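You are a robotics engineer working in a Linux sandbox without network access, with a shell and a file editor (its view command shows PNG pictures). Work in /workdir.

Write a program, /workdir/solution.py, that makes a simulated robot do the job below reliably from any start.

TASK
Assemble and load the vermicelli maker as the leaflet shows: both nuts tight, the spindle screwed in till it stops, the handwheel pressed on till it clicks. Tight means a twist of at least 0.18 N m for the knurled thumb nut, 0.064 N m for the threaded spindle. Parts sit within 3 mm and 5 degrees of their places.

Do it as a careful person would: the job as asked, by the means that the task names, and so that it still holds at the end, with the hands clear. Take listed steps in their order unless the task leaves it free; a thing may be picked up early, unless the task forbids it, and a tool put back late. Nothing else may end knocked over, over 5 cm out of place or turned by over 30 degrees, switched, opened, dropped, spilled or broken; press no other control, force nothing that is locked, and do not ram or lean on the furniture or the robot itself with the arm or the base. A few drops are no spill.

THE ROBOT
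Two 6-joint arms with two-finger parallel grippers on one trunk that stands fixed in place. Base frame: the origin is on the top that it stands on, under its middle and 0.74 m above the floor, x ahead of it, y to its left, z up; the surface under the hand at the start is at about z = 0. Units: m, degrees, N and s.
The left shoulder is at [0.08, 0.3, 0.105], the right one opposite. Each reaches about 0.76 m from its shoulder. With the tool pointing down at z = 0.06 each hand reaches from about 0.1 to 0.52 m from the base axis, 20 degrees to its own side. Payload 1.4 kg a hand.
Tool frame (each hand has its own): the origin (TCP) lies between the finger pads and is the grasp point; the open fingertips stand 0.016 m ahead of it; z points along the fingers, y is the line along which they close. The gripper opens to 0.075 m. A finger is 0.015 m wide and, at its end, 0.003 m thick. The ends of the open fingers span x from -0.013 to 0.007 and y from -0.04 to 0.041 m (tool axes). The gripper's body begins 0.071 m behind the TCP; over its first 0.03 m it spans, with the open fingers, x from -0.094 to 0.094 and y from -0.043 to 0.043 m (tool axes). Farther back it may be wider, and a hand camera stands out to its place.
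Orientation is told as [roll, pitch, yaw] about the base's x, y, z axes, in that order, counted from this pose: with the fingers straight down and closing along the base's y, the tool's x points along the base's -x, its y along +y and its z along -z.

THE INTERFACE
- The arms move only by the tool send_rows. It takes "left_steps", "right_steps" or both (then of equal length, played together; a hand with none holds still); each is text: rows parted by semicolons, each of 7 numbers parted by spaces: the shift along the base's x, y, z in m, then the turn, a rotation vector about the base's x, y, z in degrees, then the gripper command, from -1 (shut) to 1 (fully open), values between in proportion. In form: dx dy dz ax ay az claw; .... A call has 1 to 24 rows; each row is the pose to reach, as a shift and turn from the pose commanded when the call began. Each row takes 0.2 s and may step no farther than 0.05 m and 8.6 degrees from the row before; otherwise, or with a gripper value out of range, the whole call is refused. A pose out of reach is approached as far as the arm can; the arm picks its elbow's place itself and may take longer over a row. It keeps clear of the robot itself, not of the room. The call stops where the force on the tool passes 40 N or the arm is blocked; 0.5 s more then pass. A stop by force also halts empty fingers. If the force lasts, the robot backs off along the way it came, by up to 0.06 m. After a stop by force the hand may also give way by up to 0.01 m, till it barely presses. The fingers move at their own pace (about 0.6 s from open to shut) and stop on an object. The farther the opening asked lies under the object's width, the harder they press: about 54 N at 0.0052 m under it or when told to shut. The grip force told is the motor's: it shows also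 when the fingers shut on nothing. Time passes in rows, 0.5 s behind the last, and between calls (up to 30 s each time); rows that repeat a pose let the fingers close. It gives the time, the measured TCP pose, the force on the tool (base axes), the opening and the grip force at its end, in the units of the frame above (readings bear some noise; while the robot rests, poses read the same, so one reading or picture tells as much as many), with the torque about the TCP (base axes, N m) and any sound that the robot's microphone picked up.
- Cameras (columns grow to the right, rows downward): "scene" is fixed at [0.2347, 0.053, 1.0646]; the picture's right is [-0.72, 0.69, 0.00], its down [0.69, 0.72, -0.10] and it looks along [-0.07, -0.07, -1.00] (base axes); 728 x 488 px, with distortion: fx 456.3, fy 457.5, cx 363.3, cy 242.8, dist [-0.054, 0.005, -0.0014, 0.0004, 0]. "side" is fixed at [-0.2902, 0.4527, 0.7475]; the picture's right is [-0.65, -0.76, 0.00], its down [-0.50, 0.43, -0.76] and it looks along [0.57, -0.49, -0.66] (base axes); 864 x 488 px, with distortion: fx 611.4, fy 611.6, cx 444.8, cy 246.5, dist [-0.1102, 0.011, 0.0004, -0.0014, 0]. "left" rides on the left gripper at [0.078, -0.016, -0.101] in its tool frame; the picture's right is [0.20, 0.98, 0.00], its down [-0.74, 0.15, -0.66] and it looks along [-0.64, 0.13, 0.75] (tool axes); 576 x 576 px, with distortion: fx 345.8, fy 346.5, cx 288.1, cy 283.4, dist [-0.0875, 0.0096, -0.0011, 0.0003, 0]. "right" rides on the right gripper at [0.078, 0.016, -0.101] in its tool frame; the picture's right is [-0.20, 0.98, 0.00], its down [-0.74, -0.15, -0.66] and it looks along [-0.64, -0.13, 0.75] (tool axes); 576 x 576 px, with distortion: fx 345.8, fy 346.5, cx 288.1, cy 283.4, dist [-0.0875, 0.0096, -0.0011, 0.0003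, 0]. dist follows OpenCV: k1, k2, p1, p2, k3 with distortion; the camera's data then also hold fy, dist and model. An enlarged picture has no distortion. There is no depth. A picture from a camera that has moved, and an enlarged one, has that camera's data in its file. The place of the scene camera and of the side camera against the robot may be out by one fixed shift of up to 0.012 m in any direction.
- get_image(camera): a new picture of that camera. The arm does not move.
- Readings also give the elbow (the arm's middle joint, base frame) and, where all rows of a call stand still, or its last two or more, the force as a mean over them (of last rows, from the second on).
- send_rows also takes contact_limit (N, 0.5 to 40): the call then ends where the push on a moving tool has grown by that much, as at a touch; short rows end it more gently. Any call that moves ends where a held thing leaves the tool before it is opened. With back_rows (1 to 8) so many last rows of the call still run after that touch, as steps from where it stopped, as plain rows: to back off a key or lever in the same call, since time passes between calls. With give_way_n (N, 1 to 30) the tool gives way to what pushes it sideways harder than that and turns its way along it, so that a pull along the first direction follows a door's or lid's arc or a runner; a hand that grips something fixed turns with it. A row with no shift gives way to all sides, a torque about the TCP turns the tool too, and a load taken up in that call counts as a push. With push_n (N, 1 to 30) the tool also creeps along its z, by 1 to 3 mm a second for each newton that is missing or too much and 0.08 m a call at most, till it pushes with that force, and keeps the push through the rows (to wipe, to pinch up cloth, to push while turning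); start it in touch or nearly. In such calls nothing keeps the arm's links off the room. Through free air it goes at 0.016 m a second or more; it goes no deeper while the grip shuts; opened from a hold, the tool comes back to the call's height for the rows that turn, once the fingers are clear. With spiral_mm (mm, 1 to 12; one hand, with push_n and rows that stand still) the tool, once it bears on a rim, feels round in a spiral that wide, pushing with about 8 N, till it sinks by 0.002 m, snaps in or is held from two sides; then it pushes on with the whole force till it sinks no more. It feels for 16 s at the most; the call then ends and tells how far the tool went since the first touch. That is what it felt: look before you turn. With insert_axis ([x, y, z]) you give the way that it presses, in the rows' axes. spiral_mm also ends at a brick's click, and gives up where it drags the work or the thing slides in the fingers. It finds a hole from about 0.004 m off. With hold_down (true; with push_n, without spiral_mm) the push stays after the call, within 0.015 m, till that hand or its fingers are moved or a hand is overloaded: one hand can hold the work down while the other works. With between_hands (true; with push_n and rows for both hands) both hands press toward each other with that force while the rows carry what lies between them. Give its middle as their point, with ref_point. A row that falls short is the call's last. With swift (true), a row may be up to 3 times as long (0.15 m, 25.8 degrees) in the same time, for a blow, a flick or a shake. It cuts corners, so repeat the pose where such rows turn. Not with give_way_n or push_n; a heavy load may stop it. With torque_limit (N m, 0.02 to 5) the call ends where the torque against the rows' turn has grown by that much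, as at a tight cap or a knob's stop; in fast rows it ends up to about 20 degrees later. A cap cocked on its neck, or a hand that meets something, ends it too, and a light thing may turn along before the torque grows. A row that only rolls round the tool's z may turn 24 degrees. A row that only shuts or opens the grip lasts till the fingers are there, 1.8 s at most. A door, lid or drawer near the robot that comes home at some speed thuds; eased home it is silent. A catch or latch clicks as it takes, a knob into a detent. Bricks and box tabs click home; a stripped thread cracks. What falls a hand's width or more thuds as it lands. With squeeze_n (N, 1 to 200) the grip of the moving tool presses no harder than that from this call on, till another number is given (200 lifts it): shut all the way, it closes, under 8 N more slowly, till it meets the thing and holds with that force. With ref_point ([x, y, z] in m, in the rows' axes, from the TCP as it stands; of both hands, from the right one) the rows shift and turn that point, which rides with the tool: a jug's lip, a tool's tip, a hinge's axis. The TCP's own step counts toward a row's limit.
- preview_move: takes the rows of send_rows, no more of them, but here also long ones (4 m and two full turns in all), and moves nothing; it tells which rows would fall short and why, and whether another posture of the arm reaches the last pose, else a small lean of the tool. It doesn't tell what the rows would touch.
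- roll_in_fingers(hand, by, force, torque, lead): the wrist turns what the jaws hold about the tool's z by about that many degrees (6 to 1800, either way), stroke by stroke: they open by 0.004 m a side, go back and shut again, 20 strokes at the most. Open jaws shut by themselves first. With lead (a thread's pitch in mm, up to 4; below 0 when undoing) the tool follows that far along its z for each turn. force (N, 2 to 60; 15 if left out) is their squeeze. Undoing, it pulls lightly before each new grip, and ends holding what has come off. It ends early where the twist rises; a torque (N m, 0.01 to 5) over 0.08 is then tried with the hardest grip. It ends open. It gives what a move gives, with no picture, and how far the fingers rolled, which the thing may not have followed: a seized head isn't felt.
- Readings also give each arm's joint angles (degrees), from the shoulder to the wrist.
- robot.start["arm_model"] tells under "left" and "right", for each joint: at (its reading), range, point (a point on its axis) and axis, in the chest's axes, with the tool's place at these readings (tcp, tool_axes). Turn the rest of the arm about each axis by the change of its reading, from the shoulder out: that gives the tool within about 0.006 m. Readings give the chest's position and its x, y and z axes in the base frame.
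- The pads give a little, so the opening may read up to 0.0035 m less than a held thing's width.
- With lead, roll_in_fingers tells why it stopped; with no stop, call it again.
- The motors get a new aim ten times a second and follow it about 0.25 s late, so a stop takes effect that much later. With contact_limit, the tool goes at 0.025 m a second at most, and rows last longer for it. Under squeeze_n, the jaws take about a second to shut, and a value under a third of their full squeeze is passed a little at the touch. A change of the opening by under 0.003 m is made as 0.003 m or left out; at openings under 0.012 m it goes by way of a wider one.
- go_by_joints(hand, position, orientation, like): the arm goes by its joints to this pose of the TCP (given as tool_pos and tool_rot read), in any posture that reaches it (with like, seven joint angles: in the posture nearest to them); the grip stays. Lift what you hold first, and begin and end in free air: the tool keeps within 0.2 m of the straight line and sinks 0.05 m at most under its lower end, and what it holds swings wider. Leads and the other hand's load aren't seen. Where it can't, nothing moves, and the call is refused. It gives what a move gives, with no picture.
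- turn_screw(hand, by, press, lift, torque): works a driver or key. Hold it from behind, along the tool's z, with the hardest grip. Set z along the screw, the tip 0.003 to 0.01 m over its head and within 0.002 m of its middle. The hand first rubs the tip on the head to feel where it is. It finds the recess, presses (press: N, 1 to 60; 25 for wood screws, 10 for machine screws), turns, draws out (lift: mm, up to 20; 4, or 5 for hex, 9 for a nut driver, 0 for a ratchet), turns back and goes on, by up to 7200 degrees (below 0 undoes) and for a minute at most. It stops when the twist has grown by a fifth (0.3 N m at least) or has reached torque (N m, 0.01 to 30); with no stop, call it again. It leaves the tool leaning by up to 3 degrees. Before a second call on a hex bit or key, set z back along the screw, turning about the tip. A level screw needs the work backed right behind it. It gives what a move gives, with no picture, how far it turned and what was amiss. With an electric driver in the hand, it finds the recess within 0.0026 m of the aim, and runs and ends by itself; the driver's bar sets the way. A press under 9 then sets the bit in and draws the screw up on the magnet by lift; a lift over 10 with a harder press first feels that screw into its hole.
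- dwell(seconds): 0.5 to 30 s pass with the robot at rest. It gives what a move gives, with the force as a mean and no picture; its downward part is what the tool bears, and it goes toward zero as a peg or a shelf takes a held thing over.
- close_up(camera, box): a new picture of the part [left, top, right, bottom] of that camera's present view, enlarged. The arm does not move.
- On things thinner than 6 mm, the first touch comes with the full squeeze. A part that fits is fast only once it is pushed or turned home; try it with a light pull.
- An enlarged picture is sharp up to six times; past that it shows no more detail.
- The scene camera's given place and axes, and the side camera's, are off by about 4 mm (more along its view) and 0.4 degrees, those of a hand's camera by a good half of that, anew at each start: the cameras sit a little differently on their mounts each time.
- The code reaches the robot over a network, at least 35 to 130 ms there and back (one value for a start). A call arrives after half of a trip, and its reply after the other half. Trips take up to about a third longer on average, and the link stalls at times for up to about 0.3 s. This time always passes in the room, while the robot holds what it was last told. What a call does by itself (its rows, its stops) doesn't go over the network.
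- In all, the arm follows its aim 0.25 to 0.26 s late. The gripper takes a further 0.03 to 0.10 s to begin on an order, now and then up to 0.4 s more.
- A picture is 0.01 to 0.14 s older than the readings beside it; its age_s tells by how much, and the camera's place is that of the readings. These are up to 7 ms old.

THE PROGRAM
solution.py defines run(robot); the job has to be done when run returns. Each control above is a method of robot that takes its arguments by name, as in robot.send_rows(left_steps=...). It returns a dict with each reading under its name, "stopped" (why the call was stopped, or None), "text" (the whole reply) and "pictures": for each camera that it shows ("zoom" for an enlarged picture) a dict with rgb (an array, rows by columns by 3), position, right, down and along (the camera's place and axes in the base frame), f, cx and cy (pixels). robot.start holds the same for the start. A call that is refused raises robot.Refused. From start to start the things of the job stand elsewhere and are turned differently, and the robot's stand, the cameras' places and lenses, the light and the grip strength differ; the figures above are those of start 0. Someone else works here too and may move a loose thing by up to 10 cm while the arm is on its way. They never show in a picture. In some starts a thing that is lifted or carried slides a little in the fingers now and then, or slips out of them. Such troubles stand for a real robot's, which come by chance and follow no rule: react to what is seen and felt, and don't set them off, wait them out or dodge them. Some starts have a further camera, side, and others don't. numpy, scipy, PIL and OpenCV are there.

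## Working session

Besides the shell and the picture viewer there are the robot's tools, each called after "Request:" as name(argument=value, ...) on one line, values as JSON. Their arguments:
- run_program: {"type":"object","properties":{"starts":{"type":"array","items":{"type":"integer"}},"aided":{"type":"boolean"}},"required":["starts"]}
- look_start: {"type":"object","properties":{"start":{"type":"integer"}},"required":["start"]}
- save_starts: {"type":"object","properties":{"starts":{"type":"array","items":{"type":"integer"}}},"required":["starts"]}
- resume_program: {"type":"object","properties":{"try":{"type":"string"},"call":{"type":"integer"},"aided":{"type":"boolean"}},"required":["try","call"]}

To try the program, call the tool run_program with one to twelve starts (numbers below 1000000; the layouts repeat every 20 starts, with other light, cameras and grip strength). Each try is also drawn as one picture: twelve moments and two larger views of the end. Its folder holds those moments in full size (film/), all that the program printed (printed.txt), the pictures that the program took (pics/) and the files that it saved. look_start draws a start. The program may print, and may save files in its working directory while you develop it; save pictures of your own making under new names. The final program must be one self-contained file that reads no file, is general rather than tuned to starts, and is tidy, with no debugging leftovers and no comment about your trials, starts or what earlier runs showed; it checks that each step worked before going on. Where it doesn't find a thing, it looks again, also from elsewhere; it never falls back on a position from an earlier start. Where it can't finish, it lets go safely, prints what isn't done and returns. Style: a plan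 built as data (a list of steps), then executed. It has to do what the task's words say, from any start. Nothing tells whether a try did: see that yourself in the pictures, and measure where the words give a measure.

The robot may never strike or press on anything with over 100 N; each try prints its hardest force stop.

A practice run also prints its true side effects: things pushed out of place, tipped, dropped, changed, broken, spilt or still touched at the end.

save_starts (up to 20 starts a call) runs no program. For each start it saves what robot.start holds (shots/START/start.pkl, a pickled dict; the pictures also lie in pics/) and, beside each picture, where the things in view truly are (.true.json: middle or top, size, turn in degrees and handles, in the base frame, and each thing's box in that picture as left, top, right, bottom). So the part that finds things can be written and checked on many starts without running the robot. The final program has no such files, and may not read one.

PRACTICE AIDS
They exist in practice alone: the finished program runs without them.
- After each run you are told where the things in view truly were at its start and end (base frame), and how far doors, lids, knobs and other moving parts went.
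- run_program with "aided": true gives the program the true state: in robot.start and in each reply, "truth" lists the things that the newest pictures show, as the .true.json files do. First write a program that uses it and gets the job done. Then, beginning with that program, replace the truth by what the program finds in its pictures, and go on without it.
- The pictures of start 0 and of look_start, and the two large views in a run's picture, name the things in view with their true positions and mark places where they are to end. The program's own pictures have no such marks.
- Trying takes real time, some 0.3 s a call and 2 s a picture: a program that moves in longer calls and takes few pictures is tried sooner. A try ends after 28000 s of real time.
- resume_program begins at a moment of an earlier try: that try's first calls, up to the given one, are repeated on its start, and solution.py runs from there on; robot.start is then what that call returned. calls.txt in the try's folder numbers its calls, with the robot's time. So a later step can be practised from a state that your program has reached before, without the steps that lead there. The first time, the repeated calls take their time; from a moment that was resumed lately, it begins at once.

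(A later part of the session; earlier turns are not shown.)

```bash
cd /workdir/work; cat p9_job.py
```

```text
# ---------------------------------------------------------------- the plan

@dataclass
class Step:
    """One thing to do. Heights are those of the part's foot, in the stand's frame (m, N, N m).

    The part begins to enter at mouth and ends at place; onto names the part that has the opening for it.
    With above_rim the fingers can't follow it in, and it drops the last bit.
    """
    action: str
    part: str
    mouth: float
    place: float
    side: float = 0.0
    onto: str = None
    above_rim: bool = False
    pitch: float = 0.0
    twist: float = 0.0
    force: float = 0.0

    @property
    def kind(self):
        return self.part.split()[-1]


PLAN = [
    Step("lay", "die", 0.056, 0.050, above_rim=True),
    Step("lay", "barrel", 0.068, 0.054, onto="die"),
    Step("lay", "dough", 0.122, 0.054, onto="barrel", above_rim=True),
    Step("lay", "piston", 0.122, 0.112, onto="barrel"),
    Step("lay", "crossbar", 0.163, 0.141),
    Step("lay", "right nut", 0.163, 0.1587, side=-POST / 1000),
    Step("screw", "right nut", 0.1587, 0.151, side=-POST / 1000, pitch=0.00125, twist=0.18),
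    Step("lay", "left nut", 0.163, 0.1587, side=POST / 1000),
    Step("screw", "left nut", 0.1587, 0.151, side=POST / 1000, pitch=0.00125, twist=0.18),
    Step("lay", "spindle", 0.157, 0.146, onto="crossbar"),
    Step("screw", "spindle", 0.146, 0.1363, onto="crossbar", pitch=0.00175, twist=0.064),
    Step("press", "handwheel", 0.2303, 0.2163, onto="spindle", force=36.0),
]


# ---------------------------------------------------------------- choosing how to hold a part

HOVER = 0.005
ENOUGH_ROOM = 0.005
WIDE, NARROW = 0.022, 0.008


@dataclass
class Hold:
    """A way to take a part that lies at T; tool is in the part's frame, worth is mostly the room round the hand (m)."""
    worth: float
    arm: Arm
    grip: Grip
    T: np.ndarray
    tool: np.ndarray


def comfort(arm, joints):
    return 0.0002 * min(12, *(arm.chain.margin(q) for q in joints)) - 0.00002 * abs(joints[0][5])


def within_wrist(arm, tool):
    """A quick test that leaves out the attitudes which face the arm's own foot."""
    outward = unit(tool[:2, 3] - arm.chain.base[:2])
    return outward @ tool[:2, 2] > -0.7 and np.hypot(*tool[:2, 2]) - outward @ tool[:2, 0] > -0.4


class Planner:
    """Rates the ways to pick up, put in and set down the part of one step."""

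    def __init__(self, cell, step):
        self.cell, self.step, self.shape = cell, step, SHAPES[step.kind]

    @property
    def centre(self):
        """Where the opening for the part is, in the stand's frame."""
        step, under = self.step, self.cell.mounted.get(self.step.onto)
        if under is None:
            return np.array([0.0, step.side, step.mouth])
        axis = under.T[:3, 2] if step.onto == "barrel" else UP
        return under.T[:3, 3] + axis * (step.mouth - under.T[2, 3]) / axis[2]

    def lowest(self, grip, held):
        """How deep the hand may carry the part."""
        fingers = apply(inv(held), hand_skin(round(1000 * grip.width), 1, 3))
        over_rim = fingers[np.hypot(*fingers[:, :2].T) < self.shape.high[0] + 0.012, 2].min()
        return max(self.step.place, self.step.mouth - over_rim + 0.0015) if self.step.above_rim else self.step.place

    def placing(self, arm, grip, held, without=()):
        """How well the arm can put the part in, and the tool's pose over the mouth at the best turn about its axis."""
        cell, step, best = self.cell, self.step, (-np.inf, None)
        obstacles = cell.obstacles(arm, without, with_arm=False)
        centre, lowest = self.centre, self.lowest(grip, held)
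        for spin in (0, 180) if step.kind == "crossbar" else range(-180, 180, 10):
            high, low = (cell.stand @ pose([*centre[:2], z], rot([0, 0, spin])) @ inv(held) for z in (step.mouth + HOVER, lowest))
            joints = arm.reach_all([shifted(high, 0.012 * UP), low]) if within_wrist(arm, high) else None
            if joints:
                room = min(arm.clearance(q, obstacles, gap=grip.opening(NARROW), spacing=6, loaded=False) for q in joints)
                pushing = arm.chain.margin(arm.chain.bearing(joints[1], apply(cell.stand, centre), -step.force * UP))
                worth = min(room, 0.016) + comfort(arm, joints) + 0.0005 * min(pushing - 3, 0)
                best = max(best, (worth, high), key=lambda o: o[0])
        return best

    def picking(self, arm, grip, T, tool, obstacles):
        """How well the arm can take a part that lies at T."""
        goal = T @ tool
        if goal[2, 2] > -0.45 or not within_wrist(arm, goal):
            return -np.inf
        joints = arm.reach_all([goal, goal @ pose([0, 0, -0.045]), shifted(goal, 0.035 * UP)])
        if not joints:
            return -np.inf
        room = min(arm.clearance(q, obstacles, gap=grip.opening(more), spacing=6)
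                   for q, more in ((joints[0], WIDE), (joints[0], 0.0), (joints[1], WIDE)))
        return min(room, 0.016) + comfort(arm, joints) - 0.004 * abs(goal[2, 1])

    def pickings(self, arm, part, usual):
        """For each grip and lean, usual or not, the best way round the part."""
        obstacles = self.cell.obstacles(arm, [part], with_arm=False)
        ends = [part.T] + [turned(part.T, 180 * part.T[:3, 0], part.middle)] * (part.kind in REVERSIBLE)
        for grip, T in itertools.product(GRIPS[part.kind], ends):
            leans = grip.leans if usual else [lean for lean in range(-170, 181, 10) if lean not in grip.leans]
            for lean, sideways in itertools.product(leans, grip.sideways):
                tools = [grip.tool(spin, lean, sideways) for spin in grip.spins]
                fingers = apply(tools[0], hand_skin(round(1000 * grip.opening(0.006)), arm.mirror, 3))
                if usual or self.shape.distance(fingers).min() > 0.001:
                    worth, tool = max(((self.picking(arm, grip, T, tool, obstacles), tool) for tool in tools), key=lambda o: o[0])
                    if worth > ENOUGH_ROOM:
                        log('    picking', arm.side, grip.pads, lean, sideways, mm(worth)) if DBG.get('verbose') else None #dbg
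                        yield Hold(worth, arm, grip, T, tool)

    def direct_hold(self, part):
        """The hold that suits both the picking and the placing, if there is one."""
        options = []
        arms = sorted(self.cell.arms, key=lambda a: np.linalg.norm(a.chain.base - part.middle))
        for arm, usual in itertools.product(arms, (True, False)):
            for hold in self.pickings(arm, part, usual):
                placing = self.placing(arm, hold.grip, inv(hold.tool), [part])[0] if hold.tool[2, 2] < 0.2 else -np.inf
                if placing > ENOUGH_ROOM:
                    options.append((min(hold.worth, placing) + 0.2 * (hold.worth + placing) + 0.003 * hold.tool[2, 2] ** 2, hold))
                    log('  hold', arm.side, hold.grip.pads, round(angle(hold.tool[:3, 2], -UP)), mm(hold.worth), mm(placing)) #dbg
            if any(worth > 0.013 for worth, _ in options):
                break
        return max(options, key=lambda o: o[0], default=(0, None))[1]

    def attitudes(self, arm, grip, held):
        """The tool's leans at which it can set the part down, each with the part's pose; the most upright first."""
        hand, corners, options = hand_skin(round(1000 * grip.opening(WIDE)), arm.mirror, 10), np.vstack(self.shape.corners), []
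        for lean in range(-60, 61, 5):
            T = pose(rotation=leaning(0, lean) @ held[:3, :3])
            T[:3, 3] = -apply(T, self.shape.middle) * (1, 1, 0) - apply(T, corners)[:, 2].min() * UP
            if (apply(T @ inv(held), hand)[:, 2] + fingertip_allowance(hand)).min() > 0.007:
                options.append(T)
        return sorted(options, key=tilt)

    def laying(self, arm, grip, held, without=()):
        """Where the arm can set the part down most nearly upright, or None."""
        obstacles, spots = self.cell.obstacles(arm, without, with_arm=False), self.cell.free_spots(arm)
        outline = self.shape.edges(UP, 0.008)[0]
        for T, spot, yaw in itertools.product(self.attitudes(arm, grip, held), spots, (0, 30, -30, 60, -60, 90, -90)):
            place = pose(spot, rot([0, 0, heading(spot - arm.chain.base) + yaw])) @ T
            tool = place @ inv(held)
            free = obstacles.distance(apply(place, outline) + 0.006 * UP).min() > 0.004
            joints = free and arm.reach_all([tool, shifted(tool, 0.03 * UP), tool @ pose([0, 0, -0.04])])
            if joints and all(arm.clearance(q, obstacles, gap=grip.opening(WIDE), loaded=False) > 0.007 for q in joints):
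                return place
        return None

    def turning_hold(self, part):
        """The hold with which a part can be set down most nearly upright, if that is any gain."""
        holds = [hold for arm in self.cell.arms for usual in (True, False) for hold in self.pickings(arm, part, usual)]
        bounds = [min(map(tilt, self.attitudes(hold.arm, hold.grip, inv(hold.tool))), default=180) for hold in holds]
        best, least = None, np.inf
        for bound, hold in sorted(zip(bounds, holds), key=lambda o: o[0] - 1000 * o[1].worth):
            place = self.laying(hold.arm, hold.grip, inv(hold.tool), [part]) if bound - 1000 * hold.worth < least else None
            if place is not None and tilt(place) < max(tilt(hold.T) - 30, 12) and tilt(place) - 1000 * hold.worth < least:
                best, least = hold, tilt(place) - 1000 * hold.worth
                log('  turning', hold.arm.side, hold.grip.pads, round(angle(hold.tool[:3, 2], -UP)), mm(hold.worth), round(tilt(place)), mm(place[:3, 3])) #dbg
        return best


class Strokes:
    """Turns a part on its thread, stroke by stroke, with the hand swinging about the thread's axis."""

    SQUEEZE_PER_TWIST = 90.0

    def __init__(self, planner, arm):
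        self.planner, self.arm, self.cell, step = planner, arm, planner.cell, planner.step
        self.grip = GRIPS[step.kind][0]
        self.open = self.grip.opening(0.011)
        obstacles = Group(self.cell.things(without=[self.cell.mounted[step.part]]))
        home = heading(apply(inv(self.cell.stand), arm.chain.base) - planner.centre) + 180
        options = [(-np.inf, None, 0, 0)]
        for lean in range(20, 46, 5):
            self.hold, run = self.grip.tool(0, lean), []
            for spin in home + np.arange(-110, 111, 5):
                joints = [arm.errors.joints(self.tool(spin, z)) for z in (step.place, step.mouth + 0.002)]
                free = all(margin > 5 for _, margin in joints) and arm.clearance(joints[0][0], obstacles, gap=self.open) > 0.008
                run = run + [spin] if free else []
                if run:
                    options.append((min(run[-1] - run[0], 130) - 0.5 * lean, self.hold, run[-1], max(run[0], run[-1] - 130)))
        self.worth, self.hold, self.first, self.last = max(options, key=lambda o: o[0])
        self.spin = self.middle = (self.first + self.last) / 2
        self.height, self.advance = step.mouth, step.pitch * (self.first - self.last) / 360

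    def tool(self, spin, height):
        return self.cell.stand @ pose([*self.planner.centre[:2], height], rot([0, 0, spin])) @ self.hold

    def arc(self, spin, stride, descent=0.0):
        """Rows that swing the hand on to another turn, sinking on the way."""
        count, rows = int(abs(spin - self.spin) / stride) + 2, [self.arm.aim]
        for turn, z in zip(np.linspace(self.spin, spin, count), self.height - np.linspace(0, descent, count)):
            rows.append(self.arm.errors.joints(self.tool(turn, z), rows[-1])[0])
        self.spin, self.height = spin, self.height - descent
        return rows[1:]

    def turn(self, count, squeeze):
        """Quick strokes with a light grip, which slips once the part is home."""
        for _ in range(count):
            back = self.arc(self.first, 17)
            forth = self.arc(self.last, 17, np.clip(self.height - self.planner.step.place, 0, self.advance))
            self.arm.follow(back + [back[-1]] + forth, [self.open] * (len(back) + 1) + [0.0] * len(forth), swift=True, squeeze_n=squeeze)
            log('    stroke', mm(self.height), mm(self.arm.gap), self.arm.reading[self.arm.side + '_moment']) #dbg
        self.release()

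    def release(self):
        self.arm.grip(self.open)
        self.arm.follow(self.arc(self.middle, 7))

    def resistance(self, count):
        """The torques against a slow turn, as the motors tell them."""
        torques = []
        for _ in range(count):
            self.arm.follow(self.arc(self.spin - 7, 1.0))
            torques.append(self.arm.reading[self.arm.side + "_moment"][2])
        log('    resistance', torques, mm(self.arm.gap), self.arm.reading[self.arm.side + '_grasp_force']) #dbg
        return torques

    def tighten(self, twist):
        """Turn slowly with a grip that slips at about this twist. Gives the greatest twist felt beyond the arm's friction."""
        self.arm.follow(self.arc(min(self.middle + 38, self.first), 7))
        friction = np.mean(self.resistance(3))
        self.arm.grip(0.0, squeeze_n=self.SQUEEZE_PER_TWIST * twist)
        felt = max(self.resistance(5)) - friction
        self.release()
        return felt


# ---------------------------------------------------------------- carrying out a step

class Worker:
    """Carries out one step with whichever arm suits it; the other arm watches."""

    ATTEMPTS = 8

    def __init__(self, survey, step):
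        self.survey, self.cell, self.step = survey, survey.cell, step
        self.planner, self.shape = Planner(survey.cell, step), SHAPES[step.kind]
        self.arm = self.part = self.grip = None
        self.over_stand = self.entered = False
        self.clicks = self.cell.clicks

    def carry_out(self):
        """Do the step; when something goes wrong, go on from wherever the part then is."""
        for attempt in range(self.ATTEMPTS):
            try:
                if attempt:
                    self.recover()
                return getattr(self, self.step.action)()
            except Trouble as trouble:
                print(f"{self.step.action} the {self.step.part}: {trouble}")
                log('TROUBLE', trouble) #dbg
        raise Trouble(f"{self.ATTEMPTS} attempts failed")

    @property
    def holding(self):
        return self.arm is not None and self.arm.load is not None

    @property
    def clicked(self):
        return self.cell.clicks > self.clicks

    def recover(self):
        """Get both arms into free room. A part that has entered its opening is left there."""
        cell = self.cell
        if self.holding and (self.entered or not (self.gripped() and self.see_load())):
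            self.arm.load = None
        if self.arm and not self.holding:
            self.arm.grip(max(self.arm.opening, self.grip.opening(NARROW)))
        elif self.over_stand:
            self.rise()
        if self.over_stand:
            cell.other(self.arm).barred.append(cell.other(self.arm).aim)
< truncated lines 296-415 >
...ounted:
                return
            self.part = min(cell.lying(self.step.kind), key=lambda t: tilt(t.T))
            direct = planner.direct_hold(self.part)
            hold = direct or planner.turning_hold(self.part)
            if hold is None:
                self.survey.disproved.append(cell.loose.pop(self.part.name))
                raise Trouble("no way to take it")
            if self.approach(hold):
                self.close_on(hold)
                if not direct:
                    self.set_down()
        raise Trouble("it can't be taken the right way")

    # ------------------------------------------------ watching the work at the stand

    def post_watcher(self, joints):
        """Bring the other hand's camera to where it sees the mouth from another side, clear of these postures."""
        cell, arm, watcher = self.cell, self.arm, self.cell.other(self.arm)
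        target = apply(cell.stand, self.planner.centre)
        obstacles = Group(cell.things() + [piece for q in [arm.q, *joints] for piece in arm.body(q)])
        hiding = Group(cell.things(without=[self.part]) + arm.body(joints[0]))
        wanted, near = target + HOVER * UP + self.shape.edges(UP, 0.008)[0], around(target, 0.04)
        own_ray = apply(arm.errors.true(joints[0]), arm.mount[:3, 3]) - target

        def worth(option):
            q, camera = option
            apart = np.sin(np.radians(angle((camera - target) * (1, 1, 0), own_ray * (1, 1, 0))))
            fingers = hand_shape(75, watcher.mirror, False).hides(apply(inv(watcher.errors.true(q)), near), watcher.mount[:3, 3], 0.0)
            return (0.6 * apart - hiding.hides(wanted, camera, 0.001).mean() - fingers.mean()
                    - 2 * abs(np.linalg.norm(camera - target) - 0.26) + 10 * comfort(watcher, [q]))

        options = sorted(cell.viewpoints(watcher, target, (0.22, 0.26, 0.3, 0.34), (20, 32, 44)), key=worth, reverse=True)
        q = next((q for need in (0.03, 0.018) for q, _ in options if watcher.clearance(q, obstacles) > need), None)
        if q is None:
            raise Trouble("no place to watch from")
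        watcher.grip(FULL_OPENING)
        watcher.travel(q)

    def go_over(self, height):
        """Post the watching hand, and bring the working one up to so high over its hovering pose."""
        over = (self.arm.reach(shifted(self.cell.stand @ self.hover, share * height * UP)) for share in (1.0, 0.5, 0.0))
        q = next((q for q in over if q is not None), None)
        if q is None:
            raise Trouble("the stand is out of reach")
        self.post_watcher([q])
        self.over_stand = True
        self.arm.travel(q)

    def pictures(self, wide):
        """Close pictures of the mouth from both hands, placed in the stand's frame."""
        cell, views = self.cell, []
        for eye in (cell.other(self.arm).eye, self.arm.eye):
            if wide:
                eye.stand = None
                found = cell.see_stand(eye, [view := eye.zoom(cell.stand_corners())], 0.012)
                log('  wide', eye.name, round(found.score, 2), found.count, dd(found.T, cell.stand)); keep('wide' + eye.name, cell.assembly(), found.T, [view], cell.hands(eye)) #dbg
                if found.score < 0.4:
                    raise Trouble("the stand is not where it was")
                eye.stand = found.T
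            middle = apply(eye.stand, self.planner.centre + 0.25 * self.shape.high[2] * UP)
            view = eye.zoom(around(middle, max(0.045, self.part.radius + 0.012)))
            found = cell.see_stand(eye, [view], loose=(0.001, 0.15, 0.3))
            log('  near', eye.name, round(found.score, 2), found.count, dd(found.T, eye.stand)); keep('near' + eye.name, cell.assembly(), found.T, [view], cell.hands(eye)) #dbg
            if found.score < 0.45 and not wide:
                return self.pictures(True)
            eye.stand, view.T = found.T, inv(found.T) @ view.T
            views.append(view)
        cell.stand = self.arm.eye.stand
        return views

    def measure(self, views, guesses, depths=(0,)):
        """The best fit of the part in the pictures, in the stand's frame."""
        cell, arm = self.cell, self.arm
        hand = hand_shape(round(arm.gap * 1000), arm.mirror, False), inv(cell.stand) @ arm.T
        blockers = [(cell.assembly(without=[self.part]), np.eye(4)), hand]
        fits = [fit_in_depth(self.look, T, views, stiffness(0.003, 4.0), blockers, views[1].eye, depths) for T in guesses]
        found = max(fits, key=lambda f: f.score)
        log('  part', round(found.score, 2), found.count, dd(found.T, guesses[0]), 'at', mm(found.T[:3, 3] - self.planner.centre), 'tilt', round(tilt(found.T), 1)); keep('part' + self.part.kind, self.look, found.T, views, blockers) #dbg
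        return found

    def sight(self, wide=False):
        """Measure with both hand cameras where the part is in the stand's frame."""
        arm, views = self.arm, self.pictures(wide)
        guess = inv(self.cell.stand) @ arm.T @ arm.held if self.holding else self.part.T
        found = self.measure(views, [guess])
        if wide or found.score < 0.6:
            found = max(found, self.measure(views, [guess], (-0.008, -0.004, 0.004, 0.008)), key=lambda f: f.score)
        if found.score < 0.35:
            raise Trouble("it is lost from sight")
        self.part.T = found.T
        if self.holding:
            arm.held = inv(arm.T) @ self.cell.stand @ found.T
        return found.T

    def seated(self, T):
        off = T[:3, 3] - [*self.planner.centre[:2], self.step.place]
        return self.clicked if self.step.force else np.hypot(*off[:2]) < 0.004 and abs(off[2]) < 0.0025 and tilt(T) < 4.5

    def search_stand(self):
        """Look for a part that was let go at the mouth: it may be in its place or lie askew there."""
        cell, step, centre = self.cell, self.step, self.planner.centre
        self.arm.grip(FULL_OPENING)
        self.go_over(0.03)
        guesses = [pose([*centre[:2], z]) for z in np.linspace(step.place, step.mouth, 4)]
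        guesses += [turned(guesses[-1], by * rot([0, 0, yaw])[:, 0]) for by in (12, 25) for yaw in range(0, 360, 60)]
        found = self.measure(self.pictures(True), guesses)
        if found.score > 0.55 and self.seated(found.T):
            self.part.T, cell.mounted[step.part] = found.T, self.part
        elif found.score > 0.55:
            self.part.T = cell.stand @ found.T
            cell.add_loose(self.part)

    # ------------------------------------------------ putting in

    @property
    def height(self):
        """How high the held part's foot is in the stand's frame, by the arm's readings."""
        return (inv(self.cell.stand) @ self.arm.T @ self.arm.held)[2, 3]

    def tool_for(self, height):
        """The tool's pose that has the held part upright over the mouth, its foot at this height."""
        arm, stand = self.arm, self.cell.stand
        T = levelled(inv(stand) @ arm.T @ arm.held, [*self.planner.centre[:2], height])
        if self.step.kind == "crossbar":
            T = turned(T, [0, 0, -wrap(heading(T[:3, 0]), 180)])
        return stand @ T @ inv(arm.held)

    def line_up(self, wide):
        """Hover the part just over the mouth, by sight."""
        for attempt in range(3):
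            T = self.sight(wide and not attempt)
            off = np.linalg.norm(T[:2, 3] - self.planner.centre[:2])
            if off < 0.001 and tilt(T) < 1.0 and T[2, 3] < self.step.mouth + HOVER + 0.002:
                break
            self.arm.settle(self.tool_for(self.step.mouth + HOVER))

    def bring(self):
        arm = self.arm
        self.hover = inv(self.cell.stand) @ self.planner.placing(arm, self.grip, arm.held)[1]
        self.go_over(0.012)
        if not (self.gripped() and self.see_load()):
            raise Trouble("it was lost on the way")
        self.line_up(True)

    def lower(self, height, force=0.0):
        arm = self.arm
        goal = self.tool_for(height)
        count = int(np.clip(np.linalg.norm(goal[:3, 3] - arm.T[:3, 3]) / 0.0012, 6, 16))
        arm.ease(arm.pressing(arm.line(goal, count, arm.q), force))
        log('  lowered', dd(arm.T, goal), arm.reading[arm.side + '_ft_force']) #dbg

    def rise(self):
        """Draw the held part straight up, clear of the mouth."""
        up = self.step.mouth + HOVER - self.height
        if up > 0:
            self.arm.ease(self.arm.line(shifted(self.arm.T, up * UP), 8, self.arm.q))

    def feel(self, radius, force):
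        """Rub the part lightly round the mouth, in a spiral out and in again."""
        arm = self.arm
        goal, path = self.tool_for(self.step.mouth - 0.001), [arm.q]
        for share in np.linspace(0, 1, 38):
            offset = radius * np.sin(np.pi * share) * rot([0, 0, 1080 * share])[:, 0]
            path += arm.line(shifted(goal, offset), 1, path[-1])
        arm.ease(arm.pressing(path[1:], force))
        log('  felt', dd(arm.T, goal), arm.reading[arm.side + '_ft_force']) #dbg

    def work_down(self, height, within):
        """Lower the held part to a height, rubbing it free where it catches. Gives whether it got there."""
        self.lower(height, 1.0)
        if self.height > height + 0.001:
            self.feel(self.spiral, 2.0)
        return self.sight()[2, 3] < height + within

    def insert(self):
        """Fetch the part and start it into its opening. Gives whether it is in the fingers; if not, it is in place."""
        step = self.step
        if step.part not in self.cell.mounted:
            self.fetch()
        if not self.holding:
            return False
        self.bring()
        for self.spiral in (0.002, 0.003, 0.002, 0.004):
            self.entered = self.work_down(step.mouth - 0.004, 0.002)
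            if self.entered:
                return True
            self.rise()
            self.line_up(False)
        raise Trouble("it does not go in")

    def let_go(self):
        """Open the fingers, draw back and see that the part is in its place."""
        arm, step = self.arm, self.step
        arm.ease([arm.q] * 2, 1.0)
        arm.grip(self.grip.opening(NARROW))
        arm.load = None
        arm.follow(arm.line(arm.errors.true(arm.aim) @ pose([0, 0, -0.02]), 5))
        dropped = pose([*self.part.T[:2, 3], step.place], self.part.T[:3, :3])
        self.cell.mounted[step.part], left, self.part.T = self.part, self.part.T, dropped
        found = self.measure(self.pictures(False), [dropped, left])
        self.part.T = found.T
        if found.score < 0.35 or not self.seated(found.T):
            del self.cell.mounted[step.part]
            raise Trouble("it is not in its place")

    # ------------------------------------------------ the actions

    def lay(self):
        if self.insert():
            lowest = self.planner.lowest(self.grip, self.arm.held)
            for _ in range(2):
                if self.height > lowest + 0.0008:
                    self.lower(lowest, 0.0 if self.step.above_rim else 1.5)
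                    if self.sight()[2, 3] > lowest + 0.002:
                        self.feel(0.002, 3.0)
            self.let_go()

    def press(self):
        if not self.clicked and self.insert():
            arm, aims = self.arm, []
            for force in np.linspace(3, self.step.force, 9):
                aims += arm.pressing(arm.line(self.tool_for(self.height), 1, arm.q), force)
                arm.follow(arm.trembling(list(np.linspace(arm.aim, aims[-1], 6)[1:]) + aims[-1:] * 4, 1.0, 0.6))
                log('  press', force, mm(self.height), arm.reading[arm.side + '_ft_force'], arm.reading[arm.side + '_moment'], round(arm.chain.margin(aims[-1]), 1), dd(arm.T, self.tool_for(self.height))) #dbg
                if self.clicked:
                    break
            arm.follow(list(np.linspace(arm.aim, aims[0], 10)))
            if not self.clicked:
                raise Trouble("it does not click")
            self.sight()
            self.let_go()

    def screw(self):
        cell, step, last = self.cell, self.step, self.cell.last_arm
        self.part = cell.mounted[step.part]
        strokes = max((Strokes(self.planner, arm) for arm in cell.arms), key=lambda s: s.worth + 15 * (s.arm is last))
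        if strokes.worth < 10:
            raise Trouble("no room to turn it")
        arm, strokes.height = strokes.arm, self.part.T[2, 3]
        self.arm, self.grip = arm, strokes.grip
        log('  strokes', arm.side, round(strokes.first), round(strokes.last), round(angle(strokes.hold[:3, 2], -UP))) #dbg
        if arm is not last:
            cell.tuck(cell.other(arm))
        spins = strokes.middle, *np.linspace(strokes.first, strokes.last, 6)
        self.post_watcher([arm.errors.joints(strokes.tool(spin, strokes.height))[0] for spin in spins])
        arm.grip(strokes.open)
        arm.travel(arm.errors.joints(strokes.tool(strokes.middle, strokes.height) @ pose([0, 0, -0.022]))[0])
        strokes.height = self.sight(True)[2, 3]
        arm.ease(arm.line(strokes.tool(strokes.middle, strokes.height), 8))
        squeeze, twist = 9.0, 0.17 + step.twist
        for _ in range(15):
            before, count = strokes.height, int(np.clip((strokes.height - step.place) / strokes.advance + 3, 3, 9))
            strokes.turn(count, squeeze)
            self.part.T[2, 3] = strokes.height
            strokes.height = self.sight()[2, 3]
            followed = (before - strokes.height) / strokes.advance
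            if strokes.height < step.place + 0.0015 and followed < count - 1.5:
                felt = strokes.tighten(twist)
                log('  tightened', twist, round(felt, 3)) #dbg
                if felt > 0.05 + step.twist:
                    return arm.follow(arm.line(arm.errors.true(arm.aim) @ pose([0, 0, -0.025]), 5))
                twist = min(1.15 * twist, 0.5)
            elif followed < 1:
                squeeze = min(1.6 * squeeze, 30.0)
        raise Trouble("it does not get tight")


def finish(cell, worker):
    """Set down what is still held and take the hands away."""
    try:
        if worker and worker.holding:
            worker.recover()
        if worker and worker.holding:
            worker.set_down()
        for arm in cell.arms:
            cell.tuck(arm)
    except Trouble as trouble:
        print(f"the hands could not be cleared: {trouble}")


def run(robot):
    cell = Cell(robot)
    survey, worker, todo = Survey(cell), None, list(PLAN)
    try:
        survey.begin()
        while todo:
            log('STEP', todo[0].action, todo[0].part); save(cell, survey, f'before_{len(PLAN) - len(todo)}') #dbg
            worker = Worker(survey, todo[0])
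            worker.carry_out()
            cell.last_arm = worker.arm
            todo.pop(0)
    except Trouble as trouble:
        print(f"stopped: {trouble}. Not done: " + ", ".join(f"{step.action} the {step.part}" for step in todo))
    finish(cell, worker)
    if not todo:
        print("the vermicelli maker is assembled and loaded")
```

```bash
cd /workdir/work; sed -n 290,420p p9_job.py
```

```text
        if self.arm and not self.holding:
            self.arm.grip(max(self.arm.opening, self.grip.opening(NARROW)))
        elif self.over_stand:
            self.rise()
        if self.over_stand:
            cell.other(self.arm).barred.append(cell.other(self.arm).aim)
        for arm in cell.arms:
            arm.back_off()
        self.survey.find_stand()

    # ------------------------------------------------ picking up and setting down

    @property
    def look(self):
        """The part's shape as it shows now: the fingers flatten a soft one."""
        if self.holding and self.grip.squeeze < 10:
            return Squashed(self.shape, self.arm.held[1, :3], np.clip(self.arm.gap / self.grip.width, 0.7, 1.0))
        return self.shape

    def gripped(self):
        return -0.25 * self.grip.width - 0.001 < self.arm.gap - self.grip.width < 0.004

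    def see_part(self, search):
        """Fit the lying part in a new picture of the working hand."""
        cell, part = self.cell, self.part
        view = self.arm.eye.zoom(around(part.middle, part.radius + search + 0.005))
        blockers = cell.hands(self.arm.eye) + cell.things(without=[part], with_cloth=False)
        prior = stiffness((0.005, 0.005, 0.003), 5.0)
        found = fit(self.shape, fit(self.shape, part.T, [view], prior, blockers, search).T, [view], prior, blockers, coarse=2)
        if found.score < 0.65 and search > 0.01:
            other = identify(part.kind, found.T, view, blockers, cell.supports())
            other = fit(self.shape, other.T, [view], prior, blockers, coarse=2)
            found = max(found, other, key=lambda f: f.score + 0.03 * (f is found))
        log('  see', part.kind, round(found.score, 2), found.count, dd(found.T, part.T), 'z', mm(found.T[2, 3]), 'tilt', round(tilt(found.T), 1)); keep('see' + part.kind, self.shape, found.T, [view], blockers) #dbg
        if found.score < 0.4:
            self.survey.disproved.append(cell.loose.pop(part.name))
            raise Trouble("it is not where it was")
        part.T, part.eye = found.T, self.arm.eye

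    def see_load(self):
        """Fit the held part in the picture of its own hand. Gives whether it is there."""
        arm = self.arm
        T = arm.T @ arm.held
        view = arm.eye.zoom(around(apply(T, self.shape.middle), self.part.radius + 0.012))
        blockers = self.cell.hands(arm.eye, without=arm.load) + self.cell.things(with_cloth=False)
        prior = stiffness((0.003, 0.001, 0.003), (2.0, 8.0, 2.0), arm.T)
        found = fit_in_depth(self.look, T, [view], prior, blockers, view.eye, (-0.005, 0, 0.005))
        if found.score < 0.55:
            slid = [turned(shifted(T, -drop * UP), by * arm.T[:3, 1], apply(arm.T, PAD)) for drop in (0, 0.005, 0.01) for by in (-15, 0, 15)]
            found = max([found] + [fit(self.look, guess, [view], prior, blockers) for guess in slid], key=lambda f: f.score + 0.05 * (f is found))
        log('  load', self.part.kind, round(found.score, 2), found.count, dd(inv(arm.T) @ found.T, arm.held), 'gap', mm(arm.gap)); keep('load' + self.part.kind, self.look, found.T, [view], blockers) #dbg
        if found.score > 0.35:
            arm.held = inv(arm.T) @ found.T
        return found.score > 0.35

    def approach(self, hold):
        """Bring the open hand over the part and look at it. Gives whether the hold still suits."""
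        cell, arm = self.cell, hold.arm
        self.arm, self.grip, self.part.T = arm, hold.grip, hold.T
        cell.tuck(cell.other(arm))
        arm.grip(self.grip.opening(WIDE))
        over = (arm.reach(hold.T @ hold.tool @ pose([0, 0, -back])) for back in (0.1, 0.08, 0.06, 0.045))
        arm.travel(next((q for q in over if q is not None), None))
        self.see_part(0.015)
        worth = self.planner.picking(arm, self.grip, self.part.T, hold.tool, cell.obstacles(arm, [self.part], with_arm=False))
        log('  worth', mm(hold.worth), mm(worth)) #dbg
        return worth > min(hold.worth - 0.003, 0.009)

    def close_on(self, hold):
        cell, arm, part = self.cell, self.arm, self.part
        arm.glide(part.T @ hold.tool @ pose([0, 0, -0.035]))
        self.see_part(0.004)
        tool = part.T @ hold.tool
        arm.settle(tool @ pose([0, 0, -0.025]), within=0.002)
        arm.ease(arm.line(tool, 14))
        arm.grip(0.0, squeeze_n=self.grip.squeeze)
        arm.follow([arm.aim] * 3)
        log('  gap', mm(arm.gap), arm.reading[arm.side + '_grasp_force'], dd(arm.T, tool)) #dbg
        if not self.gripped():
            arm.grip(self.grip.opening(WIDE))
            arm.glide(tool @ pose([0, 0, -0.04]))
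            raise Trouble("the fingers missed it")
        arm.load, arm.held = cell.loose.pop(part.name), inv(hold.tool)
        in_holder = part.kind == "spindle" and tilt(part.T) < 20
        arm.follow(arm.line(shifted(tool, 0.045 * part.T[:3, 2] if in_holder else 0.035 * UP), 8))
        if not (self.gripped() and self.see_load()):
            raise Trouble("it did not come along")

    def set_down(self):
        """Put the held part on a free spot, as nearly upright as the arm can."""
        arm = self.arm
        place = self.planner.laying(arm, self.grip, arm.held)
        if place is None:
            raise Trouble("no room to set it down")
        arm.travel(arm.reach(shifted(place @ inv(arm.held), 0.03 * UP)))
        arm.settle(shifted(place @ inv(arm.held), 0.015 * UP), within=0.002)
        arm.ease(arm.pressing(arm.line(place @ inv(arm.held), 12), 0.5))
        log('  set down', dd(arm.T @ arm.held, place), round(tilt(place))) #dbg
        arm.grip(self.grip.opening(WIDE))
        self.part.T, self.part.eye, arm.load = levelled(place, place[:3, 3]) if tilt(place) < 40 else place, None, None
        self.cell.add_loose(self.part)
        arm.glide(arm.T @ pose([0, 0, -0.04]))

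    def locate(self):
        """Make sure that a part of this step's kind is known, and that the other parts still lie where they did."""
        cell, survey, kind = self.cell, self.survey, self.step.kind
        if survey.review() or kind in survey.missing():
            survey.look_over()
        if self.over_stand and kind in survey.missing():
            self.search_stand()
        self.over_stand = self.entered = False
        if not cell.lying(kind) and self.step.part not in cell.mounted:
            survey.search(kind)
            if not cell.lying(kind):
                raise Trouble("it can't be found")

    def fetch(self):
        """Take the part so that it can be put in, standing it up first where it lies badly."""
        cell, planner = self.cell, self.planner
        for _ in range(8):
            if self.holding:
                if planner.placing(self.arm, self.grip, self.arm.held)[0] > 0.002:
                    return
                self.set_down()
            self.locate()
            if self.step.part in cell.mounted:
                return
            self.part = min(cell.lying(self.step.kind), key=lambda t: tilt(t.T))
            direct = planner.direct_hold(self.part)
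            hold = direct or planner.turning_hold(self.part)
            if hold is None:
```

```bash
cd /workdir/work; cat p1_geom.py p2_shape.py p3_parts.py
```

```text
import functools
import itertools
import re
from collections import Counter
from dataclasses import dataclass

import cv2
import numpy as np
from scipy.optimize import least_squares
from scipy.spatial import ConvexHull
from scipy.spatial.transform import Rotation

UP = np.array([0.0, 0.0, 1.0])
TOOL_DOWN = np.diag([-1.0, 1.0, -1.0])


# ---------------------------------------------------------------- poses

def unit(v):
    v = np.asarray(v, float)
    return v / max(np.linalg.norm(v), 1e-12)


def rot(vector):
    """Rotation matrix of a rotation vector in degrees."""
    return cv2.Rodrigues(np.radians(np.asarray(vector, float)))[0]


def rotvec(matrix):
    return Rotation.from_matrix(matrix[:3, :3]).as_rotvec(degrees=True)


def pose(position=(0, 0, 0), rotation=None):
    out = np.eye(4)
    out[:3, 3] = position
    if rotation is not None:
        out[:3, :3] = rotation
    return out


def inv(T):
    return pose(-T[:3, :3].T @ T[:3, 3], T[:3, :3].T)


def apply(T, points):
    return np.asarray(points, float) @ T[:3, :3].T + T[:3, 3]


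def shifted(T, shift):
    return pose(T[:3, 3] + shift, T[:3, :3])


def turned(T, vector, about=None):
    """T turned by a rotation vector (degrees, outer axes) about a point, by default its own origin."""
    about = T[:3, 3] if about is None else np.asarray(about, float)
    R = rot(vector)
    return pose(about + R @ (T[:3, 3] - about), R @ T[:3, :3])


def swing(a, b):
    """The shortest rotation vector (degrees) that takes direction a to direction b."""
    axis = np.cross(a, b)
    return unit(axis) * np.degrees(np.arctan2(np.linalg.norm(axis), np.dot(a, b)))


def angle(a, b):
    return np.degrees(np.arctan2(np.linalg.norm(np.cross(a, b)), np.dot(a, b)))


def upright(position, axis=UP):
    return pose(position, rot(swing(UP, unit(axis))))


def leaning(yaw, lean):
    """Tool axes: fingers down, then leaning forward by lean, then heading turned by yaw."""
    return rot([0, 0, yaw]) @ rot([0, -lean, 0]) @ TOOL_DOWN


def wrap(degrees, period=360.0):
    return (degrees + period / 2) % period - period / 2


def difference(a, b):
    """Shift (m) and turn (degrees) that lead from pose b to pose a."""
    return np.r_[a[:3, 3] - b[:3, 3], np.degrees(cv2.Rodrigues(a[:3, :3] @ b[:3, :3].T)[0].ravel())]


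def between(a, b, share):
    step = difference(b, a) * share
    return turned(shifted(a, step[:3]), step[3:])


def tilt(T):
    return angle(T[:3, 2], UP)


def heading(direction):
    return np.degrees(np.arctan2(direction[1], direction[0]))


def levelled(T, position):
    """T at another position, with its z axis swung upright."""
    return pose(position, rot(swing(T[:3, 2], UP)) @ T[:3, :3])


def from_segment(points, a, b):
    share = np.clip((points - a) @ (b - a) / np.dot(b - a, b - a), 0, 1)
    return np.linalg.norm(points - a - np.outer(share, b - a), axis=1)


# ---------------------------------------------------------------- shapes

FAR = 0.04


class Shape:
    """A thing as solids (which hide and collide) and the edges that a camera sees of it. Built in mm."""

    def __init__(self):
        self.tubes, self.hulls, self.corners = [], [], []
        self.rings, self.limbs, self.lines, self.hoops = [], [], [], []
        self.low, self.high = np.full(3, np.inf), np.full(3, -np.inf)

    @property
    def middle(self):
        return (self.low + self.high) / 2

    def cover(self, points):
        self.low = np.minimum(self.low, np.min(points, axis=0) / 1000)
        self.high = np.maximum(self.high, np.max(points, axis=0) / 1000)
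        return self

    def ring(self, z, r, at=(0, 0)):
        self.rings.append(np.array([*at, z, r]) / 1000)
        return self

    def limb(self, z0, z1, r, at=(0, 0)):
        self.limbs.append(np.array([*at, z0, z1, r]) / 1000)
        return self

    def line(self, a, b):
        self.lines.append(np.array([a, b]) / 1000)
        return self

    def hoop(self, z, radius, thickness):
        self.hoops.append(np.array([z, radius, thickness]) / 1000)
        return self.tube(z - 0.7 * thickness, z + 0.7 * thickness, radius + 0.7 * thickness, radius - 0.7 * thickness)

    def tube(self, z0, z1, outer, inner=0.0, at=(0, 0)):
        self.tubes.append(np.array([*at, z0, z1, outer, inner]) / 1000)
        rim = np.add(at, outer * np.array([(np.cos(t), np.sin(t)) for t in np.arange(16) * np.pi / 8]))
        self.corners.append(np.array([(x, y, z) for x, y in rim for z in (z0, z1)]) / 1000)
        return self.cover([(at[0] - outer, at[1] - outer, z0), (at[0] + outer, at[1] + outer, z1)])

    def round(self, z0, z1, outer, inner=0.0, at=(0, 0)):
        """A cylinder or tube with all its edges."""
        self.tube(z0, z1, outer, inner, at).limb(z0, z1, outer, at).ring(z0, outer, at).ring(z1, outer, at)
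        return self.ring(z1, inner, at) if inner else self

    def hull(self, corners):
        self.hulls.append(np.unique(ConvexHull(np.array(corners) / 1000).equations.round(7), axis=0))
        self.corners.append(np.array(corners) / 1000)
        return self.cover(corners)

    def block(self, low, high, edges=True):
        corners = box_corners(low, high)
        for a, b in itertools.combinations(corners, 2):
            if edges and np.count_nonzero(a != b) == 1:
                self.line(a, b)
        return self.hull(corners)

    def edges(self, eye, step):
        """Points along the edges and outlines as seen from eye, and their directions (own frame)."""
        points, ways = [], []

        def straight(a, b):
            n = int(np.clip(np.linalg.norm(b - a) / step, 2, 60))
            points.append(a + np.outer((np.arange(n) + 0.5) / n, b - a))
            ways.append(np.tile(unit(b - a), (n, 1)))

        def circle(r):
            n = int(np.clip(2 * np.pi * r / step, 12, 96))
            t = np.arange(n) * 2 * np.pi / n
            return np.c_[np.cos(t), np.sin(t), 0 * t], np.c_[-np.sin(t), np.cos(t), 0 * t]

        for x, y, z, r in self.rings:
            out, along = circle(r)
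            points.append([x, y, z] + r * out)
            ways.append(along)
        for x, y, z0, z1, r in self.limbs:
            distance = np.hypot(eye[0] - x, eye[1] - y)
            if distance > 1.15 * r:
                for side in (-1, 1):
                    t = np.arctan2(eye[1] - y, eye[0] - x) + side * np.arccos(r / distance)
                    foot = np.array([x + r * np.cos(t), y + r * np.sin(t), z0])
                    straight(foot, foot + (z1 - z0) * UP)
        for z, radius, r in self.hoops:
            out, along = circle(radius)
            core = z * UP + radius * out
            a, b = np.sum((eye - core) * out, axis=1), eye[2] - z
            for side in (-1, 1):
                t = np.arctan2(b, a) + side * np.arccos(np.clip(r / np.hypot(a, b), 0, 1))
                points.append(core + r * (np.cos(t)[:, None] * out + np.sin(t)[:, None] * UP))
                ways.append(along)
        for a, b in self.lines:
            straight(a, b)
        return np.vstack(points), np.vstack(ways)

    def hides(self, points, eye, grow):
        """Which points the solids, grown by so much, hide from eye (own frame)."""
        ray = eye - points
        hidden = np.zeros(len(points), bool)
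        dz = np.where(np.abs(ray[:, 2]) < 1e-9, 1e-9, ray[:, 2])
        for x, y, z0, z1, outer, inner in self.tubes:
            ta, tb = (z0 - grow - points[:, 2]) / dz, (z1 + grow - points[:, 2]) / dz
            t0, t1 = np.maximum(np.minimum(ta, tb), 0), np.minimum(np.maximum(ta, tb), 1)
            p, d = points[:, :2] - (x, y), ray[:, :2]
            nearest = np.clip(-np.sum(p * d, axis=1) / (np.sum(d * d, axis=1) + 1e-12), t0, t1)
            r0, r1, least = (np.linalg.norm(p + t[:, None] * d, axis=1) for t in (t0, t1, nearest))
            hidden |= (t0 < t1) & (least < outer + grow) & (np.maximum(r0, r1) > (inner - grow if inner else -1))
        for planes in self.hulls:
            height = points @ planes[:, :3].T + planes[:, 3] - grow
            rate = ray @ planes[:, :3].T
            t = -height / np.where(np.abs(rate) < 1e-12, 1e-12, rate)
            t0 = np.where(rate <= -1e-12, t, 0).max(axis=1, initial=0)
            t1 = np.where(rate > -1e-12, t, 1).min(axis=1, initial=1)
            hidden |= t0 < t1
        return hidden

    def distance(self, points):
        """How far each point is from the solids (own frame; below zero inside, FAR at the most)."""
        result = np.full(len(points), FAR)
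        near = np.all((points > self.low - FAR) & (points < self.high + FAR), axis=1)
        if not near.any():
            return result
        points, best = points[near], result[near]
        for x, y, z0, z1, outer, inner in self.tubes:
            r = np.hypot(points[:, 0] - x, points[:, 1] - y)
            dr = np.maximum(r - outer, inner - r if inner else -1.0)
            dz = np.maximum(z0 - points[:, 2], points[:, 2] - z1)
            best = np.minimum(best, np.hypot(np.maximum(dr, 0), np.maximum(dz, 0)) + np.minimum(np.maximum(dr, dz), 0))
        for planes in self.hulls:
            best = np.minimum(best, (points @ planes[:, :3].T + planes[:, 3]).max(axis=1))
        result[near] = best
        return result


class Cloth(Shape):
    """Something that is better avoided but gives way to a touch."""

    def distance(self, points):
        plain = super().distance(points)
        return np.maximum(plain, 0.0075 + 0.1 * plain)


class Squashed:
    """The look of a soft shape that is flattened to a share of its width along a direction."""

    def __init__(self, shape, direction, share):
        self.shape = shape
        self.squash, self.back = (np.eye(3) + (k - 1) * np.outer(direction, direction) for k in (share, 1 / share))

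    def edges(self, eye, step):
        return [part @ self.squash for part in self.shape.edges(self.back @ eye, step)]

    def hides(self, points, eye, grow):
        return self.shape.hides(points @ self.back, self.back @ eye, grow)


class Group:
    """Several placed shapes that act as one."""

    def __init__(self, members):
        self.members = [(shape, T, inv(T)) for shape, T in members]

    def edges(self, eye, step):
        found = [(*shape.edges(apply(back, eye), step), T) for shape, T, back in self.members]
        return np.vstack([apply(T, p) for p, _, T in found]), np.vstack([w @ T[:3, :3].T for _, w, T in found])

    def hides(self, points, eye, grow):
        hidden = np.zeros(len(points), bool)
        for shape, _, back in self.members:
            hidden |= shape.hides(apply(back, points), apply(back, eye), grow)
        return hidden

    def distance(self, points):
        best = np.full(len(points), FAR)
        for shape, _, back in self.members:
            best = np.minimum(best, shape.distance(apply(back, points)))
        return best


def box_corners(low, high):
    return np.array(list(itertools.product(*zip(low, high))), float)


def corners_of(shape, T):
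    return apply(T, box_corners(shape.low, shape.high))


def skin(pieces, spacing):
    """Points (m) spread over the faces of convex pieces (mm)."""
    points = []
    for corners in pieces:
        corners = np.array(corners, float)
        for a, b, c in corners[ConvexHull(corners).simplices]:
            n = int(max(np.linalg.norm(b - a), np.linalg.norm(c - a), np.linalg.norm(c - b)) / spacing) + 1
            i, j = np.array([(i, j) for i in range(n + 1) for j in range(n + 1 - i)]).T / n
            points.append(a + np.outer(i, b - a) + np.outer(j, c - a))
    points = np.vstack([np.array(corners, float) for corners in pieces] + points)
    return points[np.unique(np.rint(points / spacing), axis=0, return_index=True)[1]] / 1000


# ---------------------------------------------------------------- the gripper

FINGER = ([(5, 16, 3), (-7, 16, 3), (8, -14, 9), (-31, -14, 9)],
          [(8, -14, 9), (-31, -14, 9), (11, -54, 25), (11, -64, 25), (-57, -36, 19), (-57, -64, 25)],
          [(-57, -36, 19), (-57, -64, 25), (-75, -46, 23), (-94, -51, 25), (-94, -64, 25)])
PAD = np.array([-0.0015, 0.0, 0.009])
FULL_OPENING = 0.075


def hand_pieces(gap, mirror):
    """Fingers (x, z and thickness at each corner), body, wrist and camera as convex pieces (mm, tool frame)."""
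    fingers = [[(x, side * (gap / 2 + k * thick), z) for x, z, thick in piece for k in (0, 1)]
               for side in (-1, 1) for piece in FINGER]
    motor = [(-44 + 31 * np.cos(t), 31 * np.sin(t), z) for t in np.arange(8) * np.pi / 4 for z in (-84, -200)]
    stalk = [(x, mirror * y + dy, z + dz) for x, y, z in ((-16, 4, -114), (80, 16, -110)) for dy in (-5, 5) for dz in (-5, 5)]
    return fingers + [box_corners((-92, -43, -84), (6, 43, -62)), box_corners((-92, -16, -106), (-70, 16, -84)), motor,
                      stalk, box_corners((72, mirror * 18 - 14, -126), (100, mirror * 18 + 14, -96))]


@functools.lru_cache(None)
def hand_shape(gap, mirror, with_camera):
    shape = Shape()
    for piece in hand_pieces(gap, mirror)[:None if with_camera else -2]:
        shape.hull(piece)
    return shape


@functools.lru_cache(None)
def hand_skin(gap, mirror, spacing):
    return skin(hand_pieces(gap, mirror), spacing)


def fingertip_allowance(points):
    """How much nearer to things than the rest of the hand its points may come."""
    return 0.006 * np.clip(1 + points[:, 2] / 0.025, 0, 1)


def fingertip_edges():
    """The outline of the open fingers as their own camera sees it."""
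    shape = Shape()
    for side in (-1, 1):
        inner = [(7.0, 37.5, 16.3), (-5.6, 37.5, 16.0), (-29.7, 37.9, -14)]
        outer = [(7.0, 39.7, 16.3), (7.0, 45.0, -12), (9.0, 51.7, -33)]
        for a, b in [inner[:2], inner[1:], outer[:2], outer[1:]]:
            shape.line(np.multiply(a, (1, side, 1)), np.multiply(b, (1, side, 1)))
    return shape


# ---------------------------------------------------------------- the things of the job (mm, origin under the middle)

POST = 58
HOLDER = (-5, -75)


def stand_shape():
    shape = Shape().block((-59.4, -84.4, 0), (59.4, 84.4, 12.5)).tube(40, 50, 35.9, 20.8).tube(50, 56, 35.9, 29)
    for z, r in ((56, 35.9), (56, 29), (50, 29), (50, 20.8), (40, 20.8), (40, 35.9)):
        shape.ring(z, r)
    for side in (-1, 1):
        at = (0, side * POST)
        shape.tube(12, 141, 7, at=at).limb(50, 141, 7, at).ring(141, 7, at)
        shape.tube(141, 162, 4, at=at).limb(141, 162, 4, at).ring(163, 3, at)
        shape.block((-13, min(side * 33, side * 72), 40), (13, max(side * 33, side * 72), 50), edges=False)
    return shape


def board_shape():
    return Shape().block((-129.7, -112.2, 0), (129.7, 112.2, 8))


def rack_shape():
    """The board with the spindle's holder and the crossbar's rests."""
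    shape = board_shape().round(8, 38, 17.8, 6.6, HOLDER)
    return shape.block((65, 28.5, 8), (115, 35.5, 16)).block((65, -35.5, 8), (115, -28.5, 16))


def leaflet_shape():
    sheet = [(0, -212, 0), (0, 212, 0), (153, 212, 265), (153, -212, 265)]
    shape = Shape().hull(sheet + [(193, -212, 0), (193, 212, 0)])
    for k in range(4):
        shape.line(sheet[k - 1], sheet[k])
    return shape


SHAPES = {
    "stand": stand_shape(),
    "board": board_shape(),
    "rack": rack_shape(),
    "leaflet": leaflet_shape(),
    "die": Shape().tube(0, 18, 28.5, 25.5).tube(0, 4, 28.2).limb(2, 18, 28.5)
                  .ring(18, 28.5).ring(18, 25.5).ring(4, 25.5).ring(0, 27.5),
    "barrel": Shape().round(0, 68, 25, 22.3).ring(0, 22.3),
    "dough": Shape().tube(3, 55, 21).tube(0, 58, 18).limb(3, 55, 21).ring(58, 18).ring(0, 18).ring(55, 21).ring(3, 21),
    "piston": Shape().round(1.5, 9, 21.4).tube(0, 9, 19.9).ring(0, 19.9).round(9, 23, 7.5),
    "crossbar": Shape().block((-14, -75, 0), (14, 75, 10)).round(10, 16, 12.5, 6.5)
                       .ring(10, 4.8, (0, POST)).ring(10, 4.8, (0, -POST)),
    "nut": Shape().round(5, 16, 13.8, 4.2).round(0, 5, 9).ring(0, 4.2),
    "spindle": Shape().round(0, 10, 4.7).round(10, 64, 5.8).round(64, 80.3, 12.7).round(80.3, 91, 4.9)
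                      .tube(91, 94, 3.3).ring(94, 3.3),
    "handwheel": Shape().hoop(5, 37, 4.75).tube(0, 26, 11.1).limb(10, 26, 11.1).ring(26, 10.9),
}


@dataclass
class Grip:
    """A way to hold a part: how high over its foot the pads sit, how wide it is there and the usual leans (m, degrees, N)."""
    pads: float
    width: float
    leans: tuple = ()
    squeeze: float = 200.0
    sideways: tuple = (0.0,)
    spins: tuple = tuple(range(-180, 180, 15))

    def tool(self, spin, lean, sideways=0.0):
        """The tool's pose in the part's frame."""
        R = leaning(spin, lean)
        return pose(self.pads * UP + R[:, 1] * sideways - R @ PAD, R)

    def opening(self, more):
        return min(max(self.width + more, 0.014), FULL_OPENING)


GRIPS = {
    "die": [Grip(0.0155, 0.003, (0, 5, 10), sideways=(-0.027, 0.027)), Grip(0.009, 0.057)],
    "barrel": [Grip(0.052, 0.050, (10, 15, 20, 25)), Grip(0.038, 0.050)],
    "dough": [Grip(0.046, 0.042, (10, 20, 30, 40), squeeze=4.0), Grip(0.033, 0.042, squeeze=4.0)],
    "piston": [Grip(0.0195, 0.015, (10, 15, 20, 25, 30)), Grip(0.005, 0.043)],
    "crossbar": [Grip(0.011, 0.028, (15, 20, 25, 30, 35), spins=(-90, 90))],
    "nut": [Grip(0.0125, 0.028, (10, 15, 20, 25, 30)), Grip(0.0105, 0.028)],
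    "spindle": [Grip(0.0738, 0.026, (25, 30, 35, 40))],
    "handwheel": [Grip(0.020, 0.022, (30, 35, 40, 45, 50))],
}
REVERSIBLE = {"barrel", "dough"}
```

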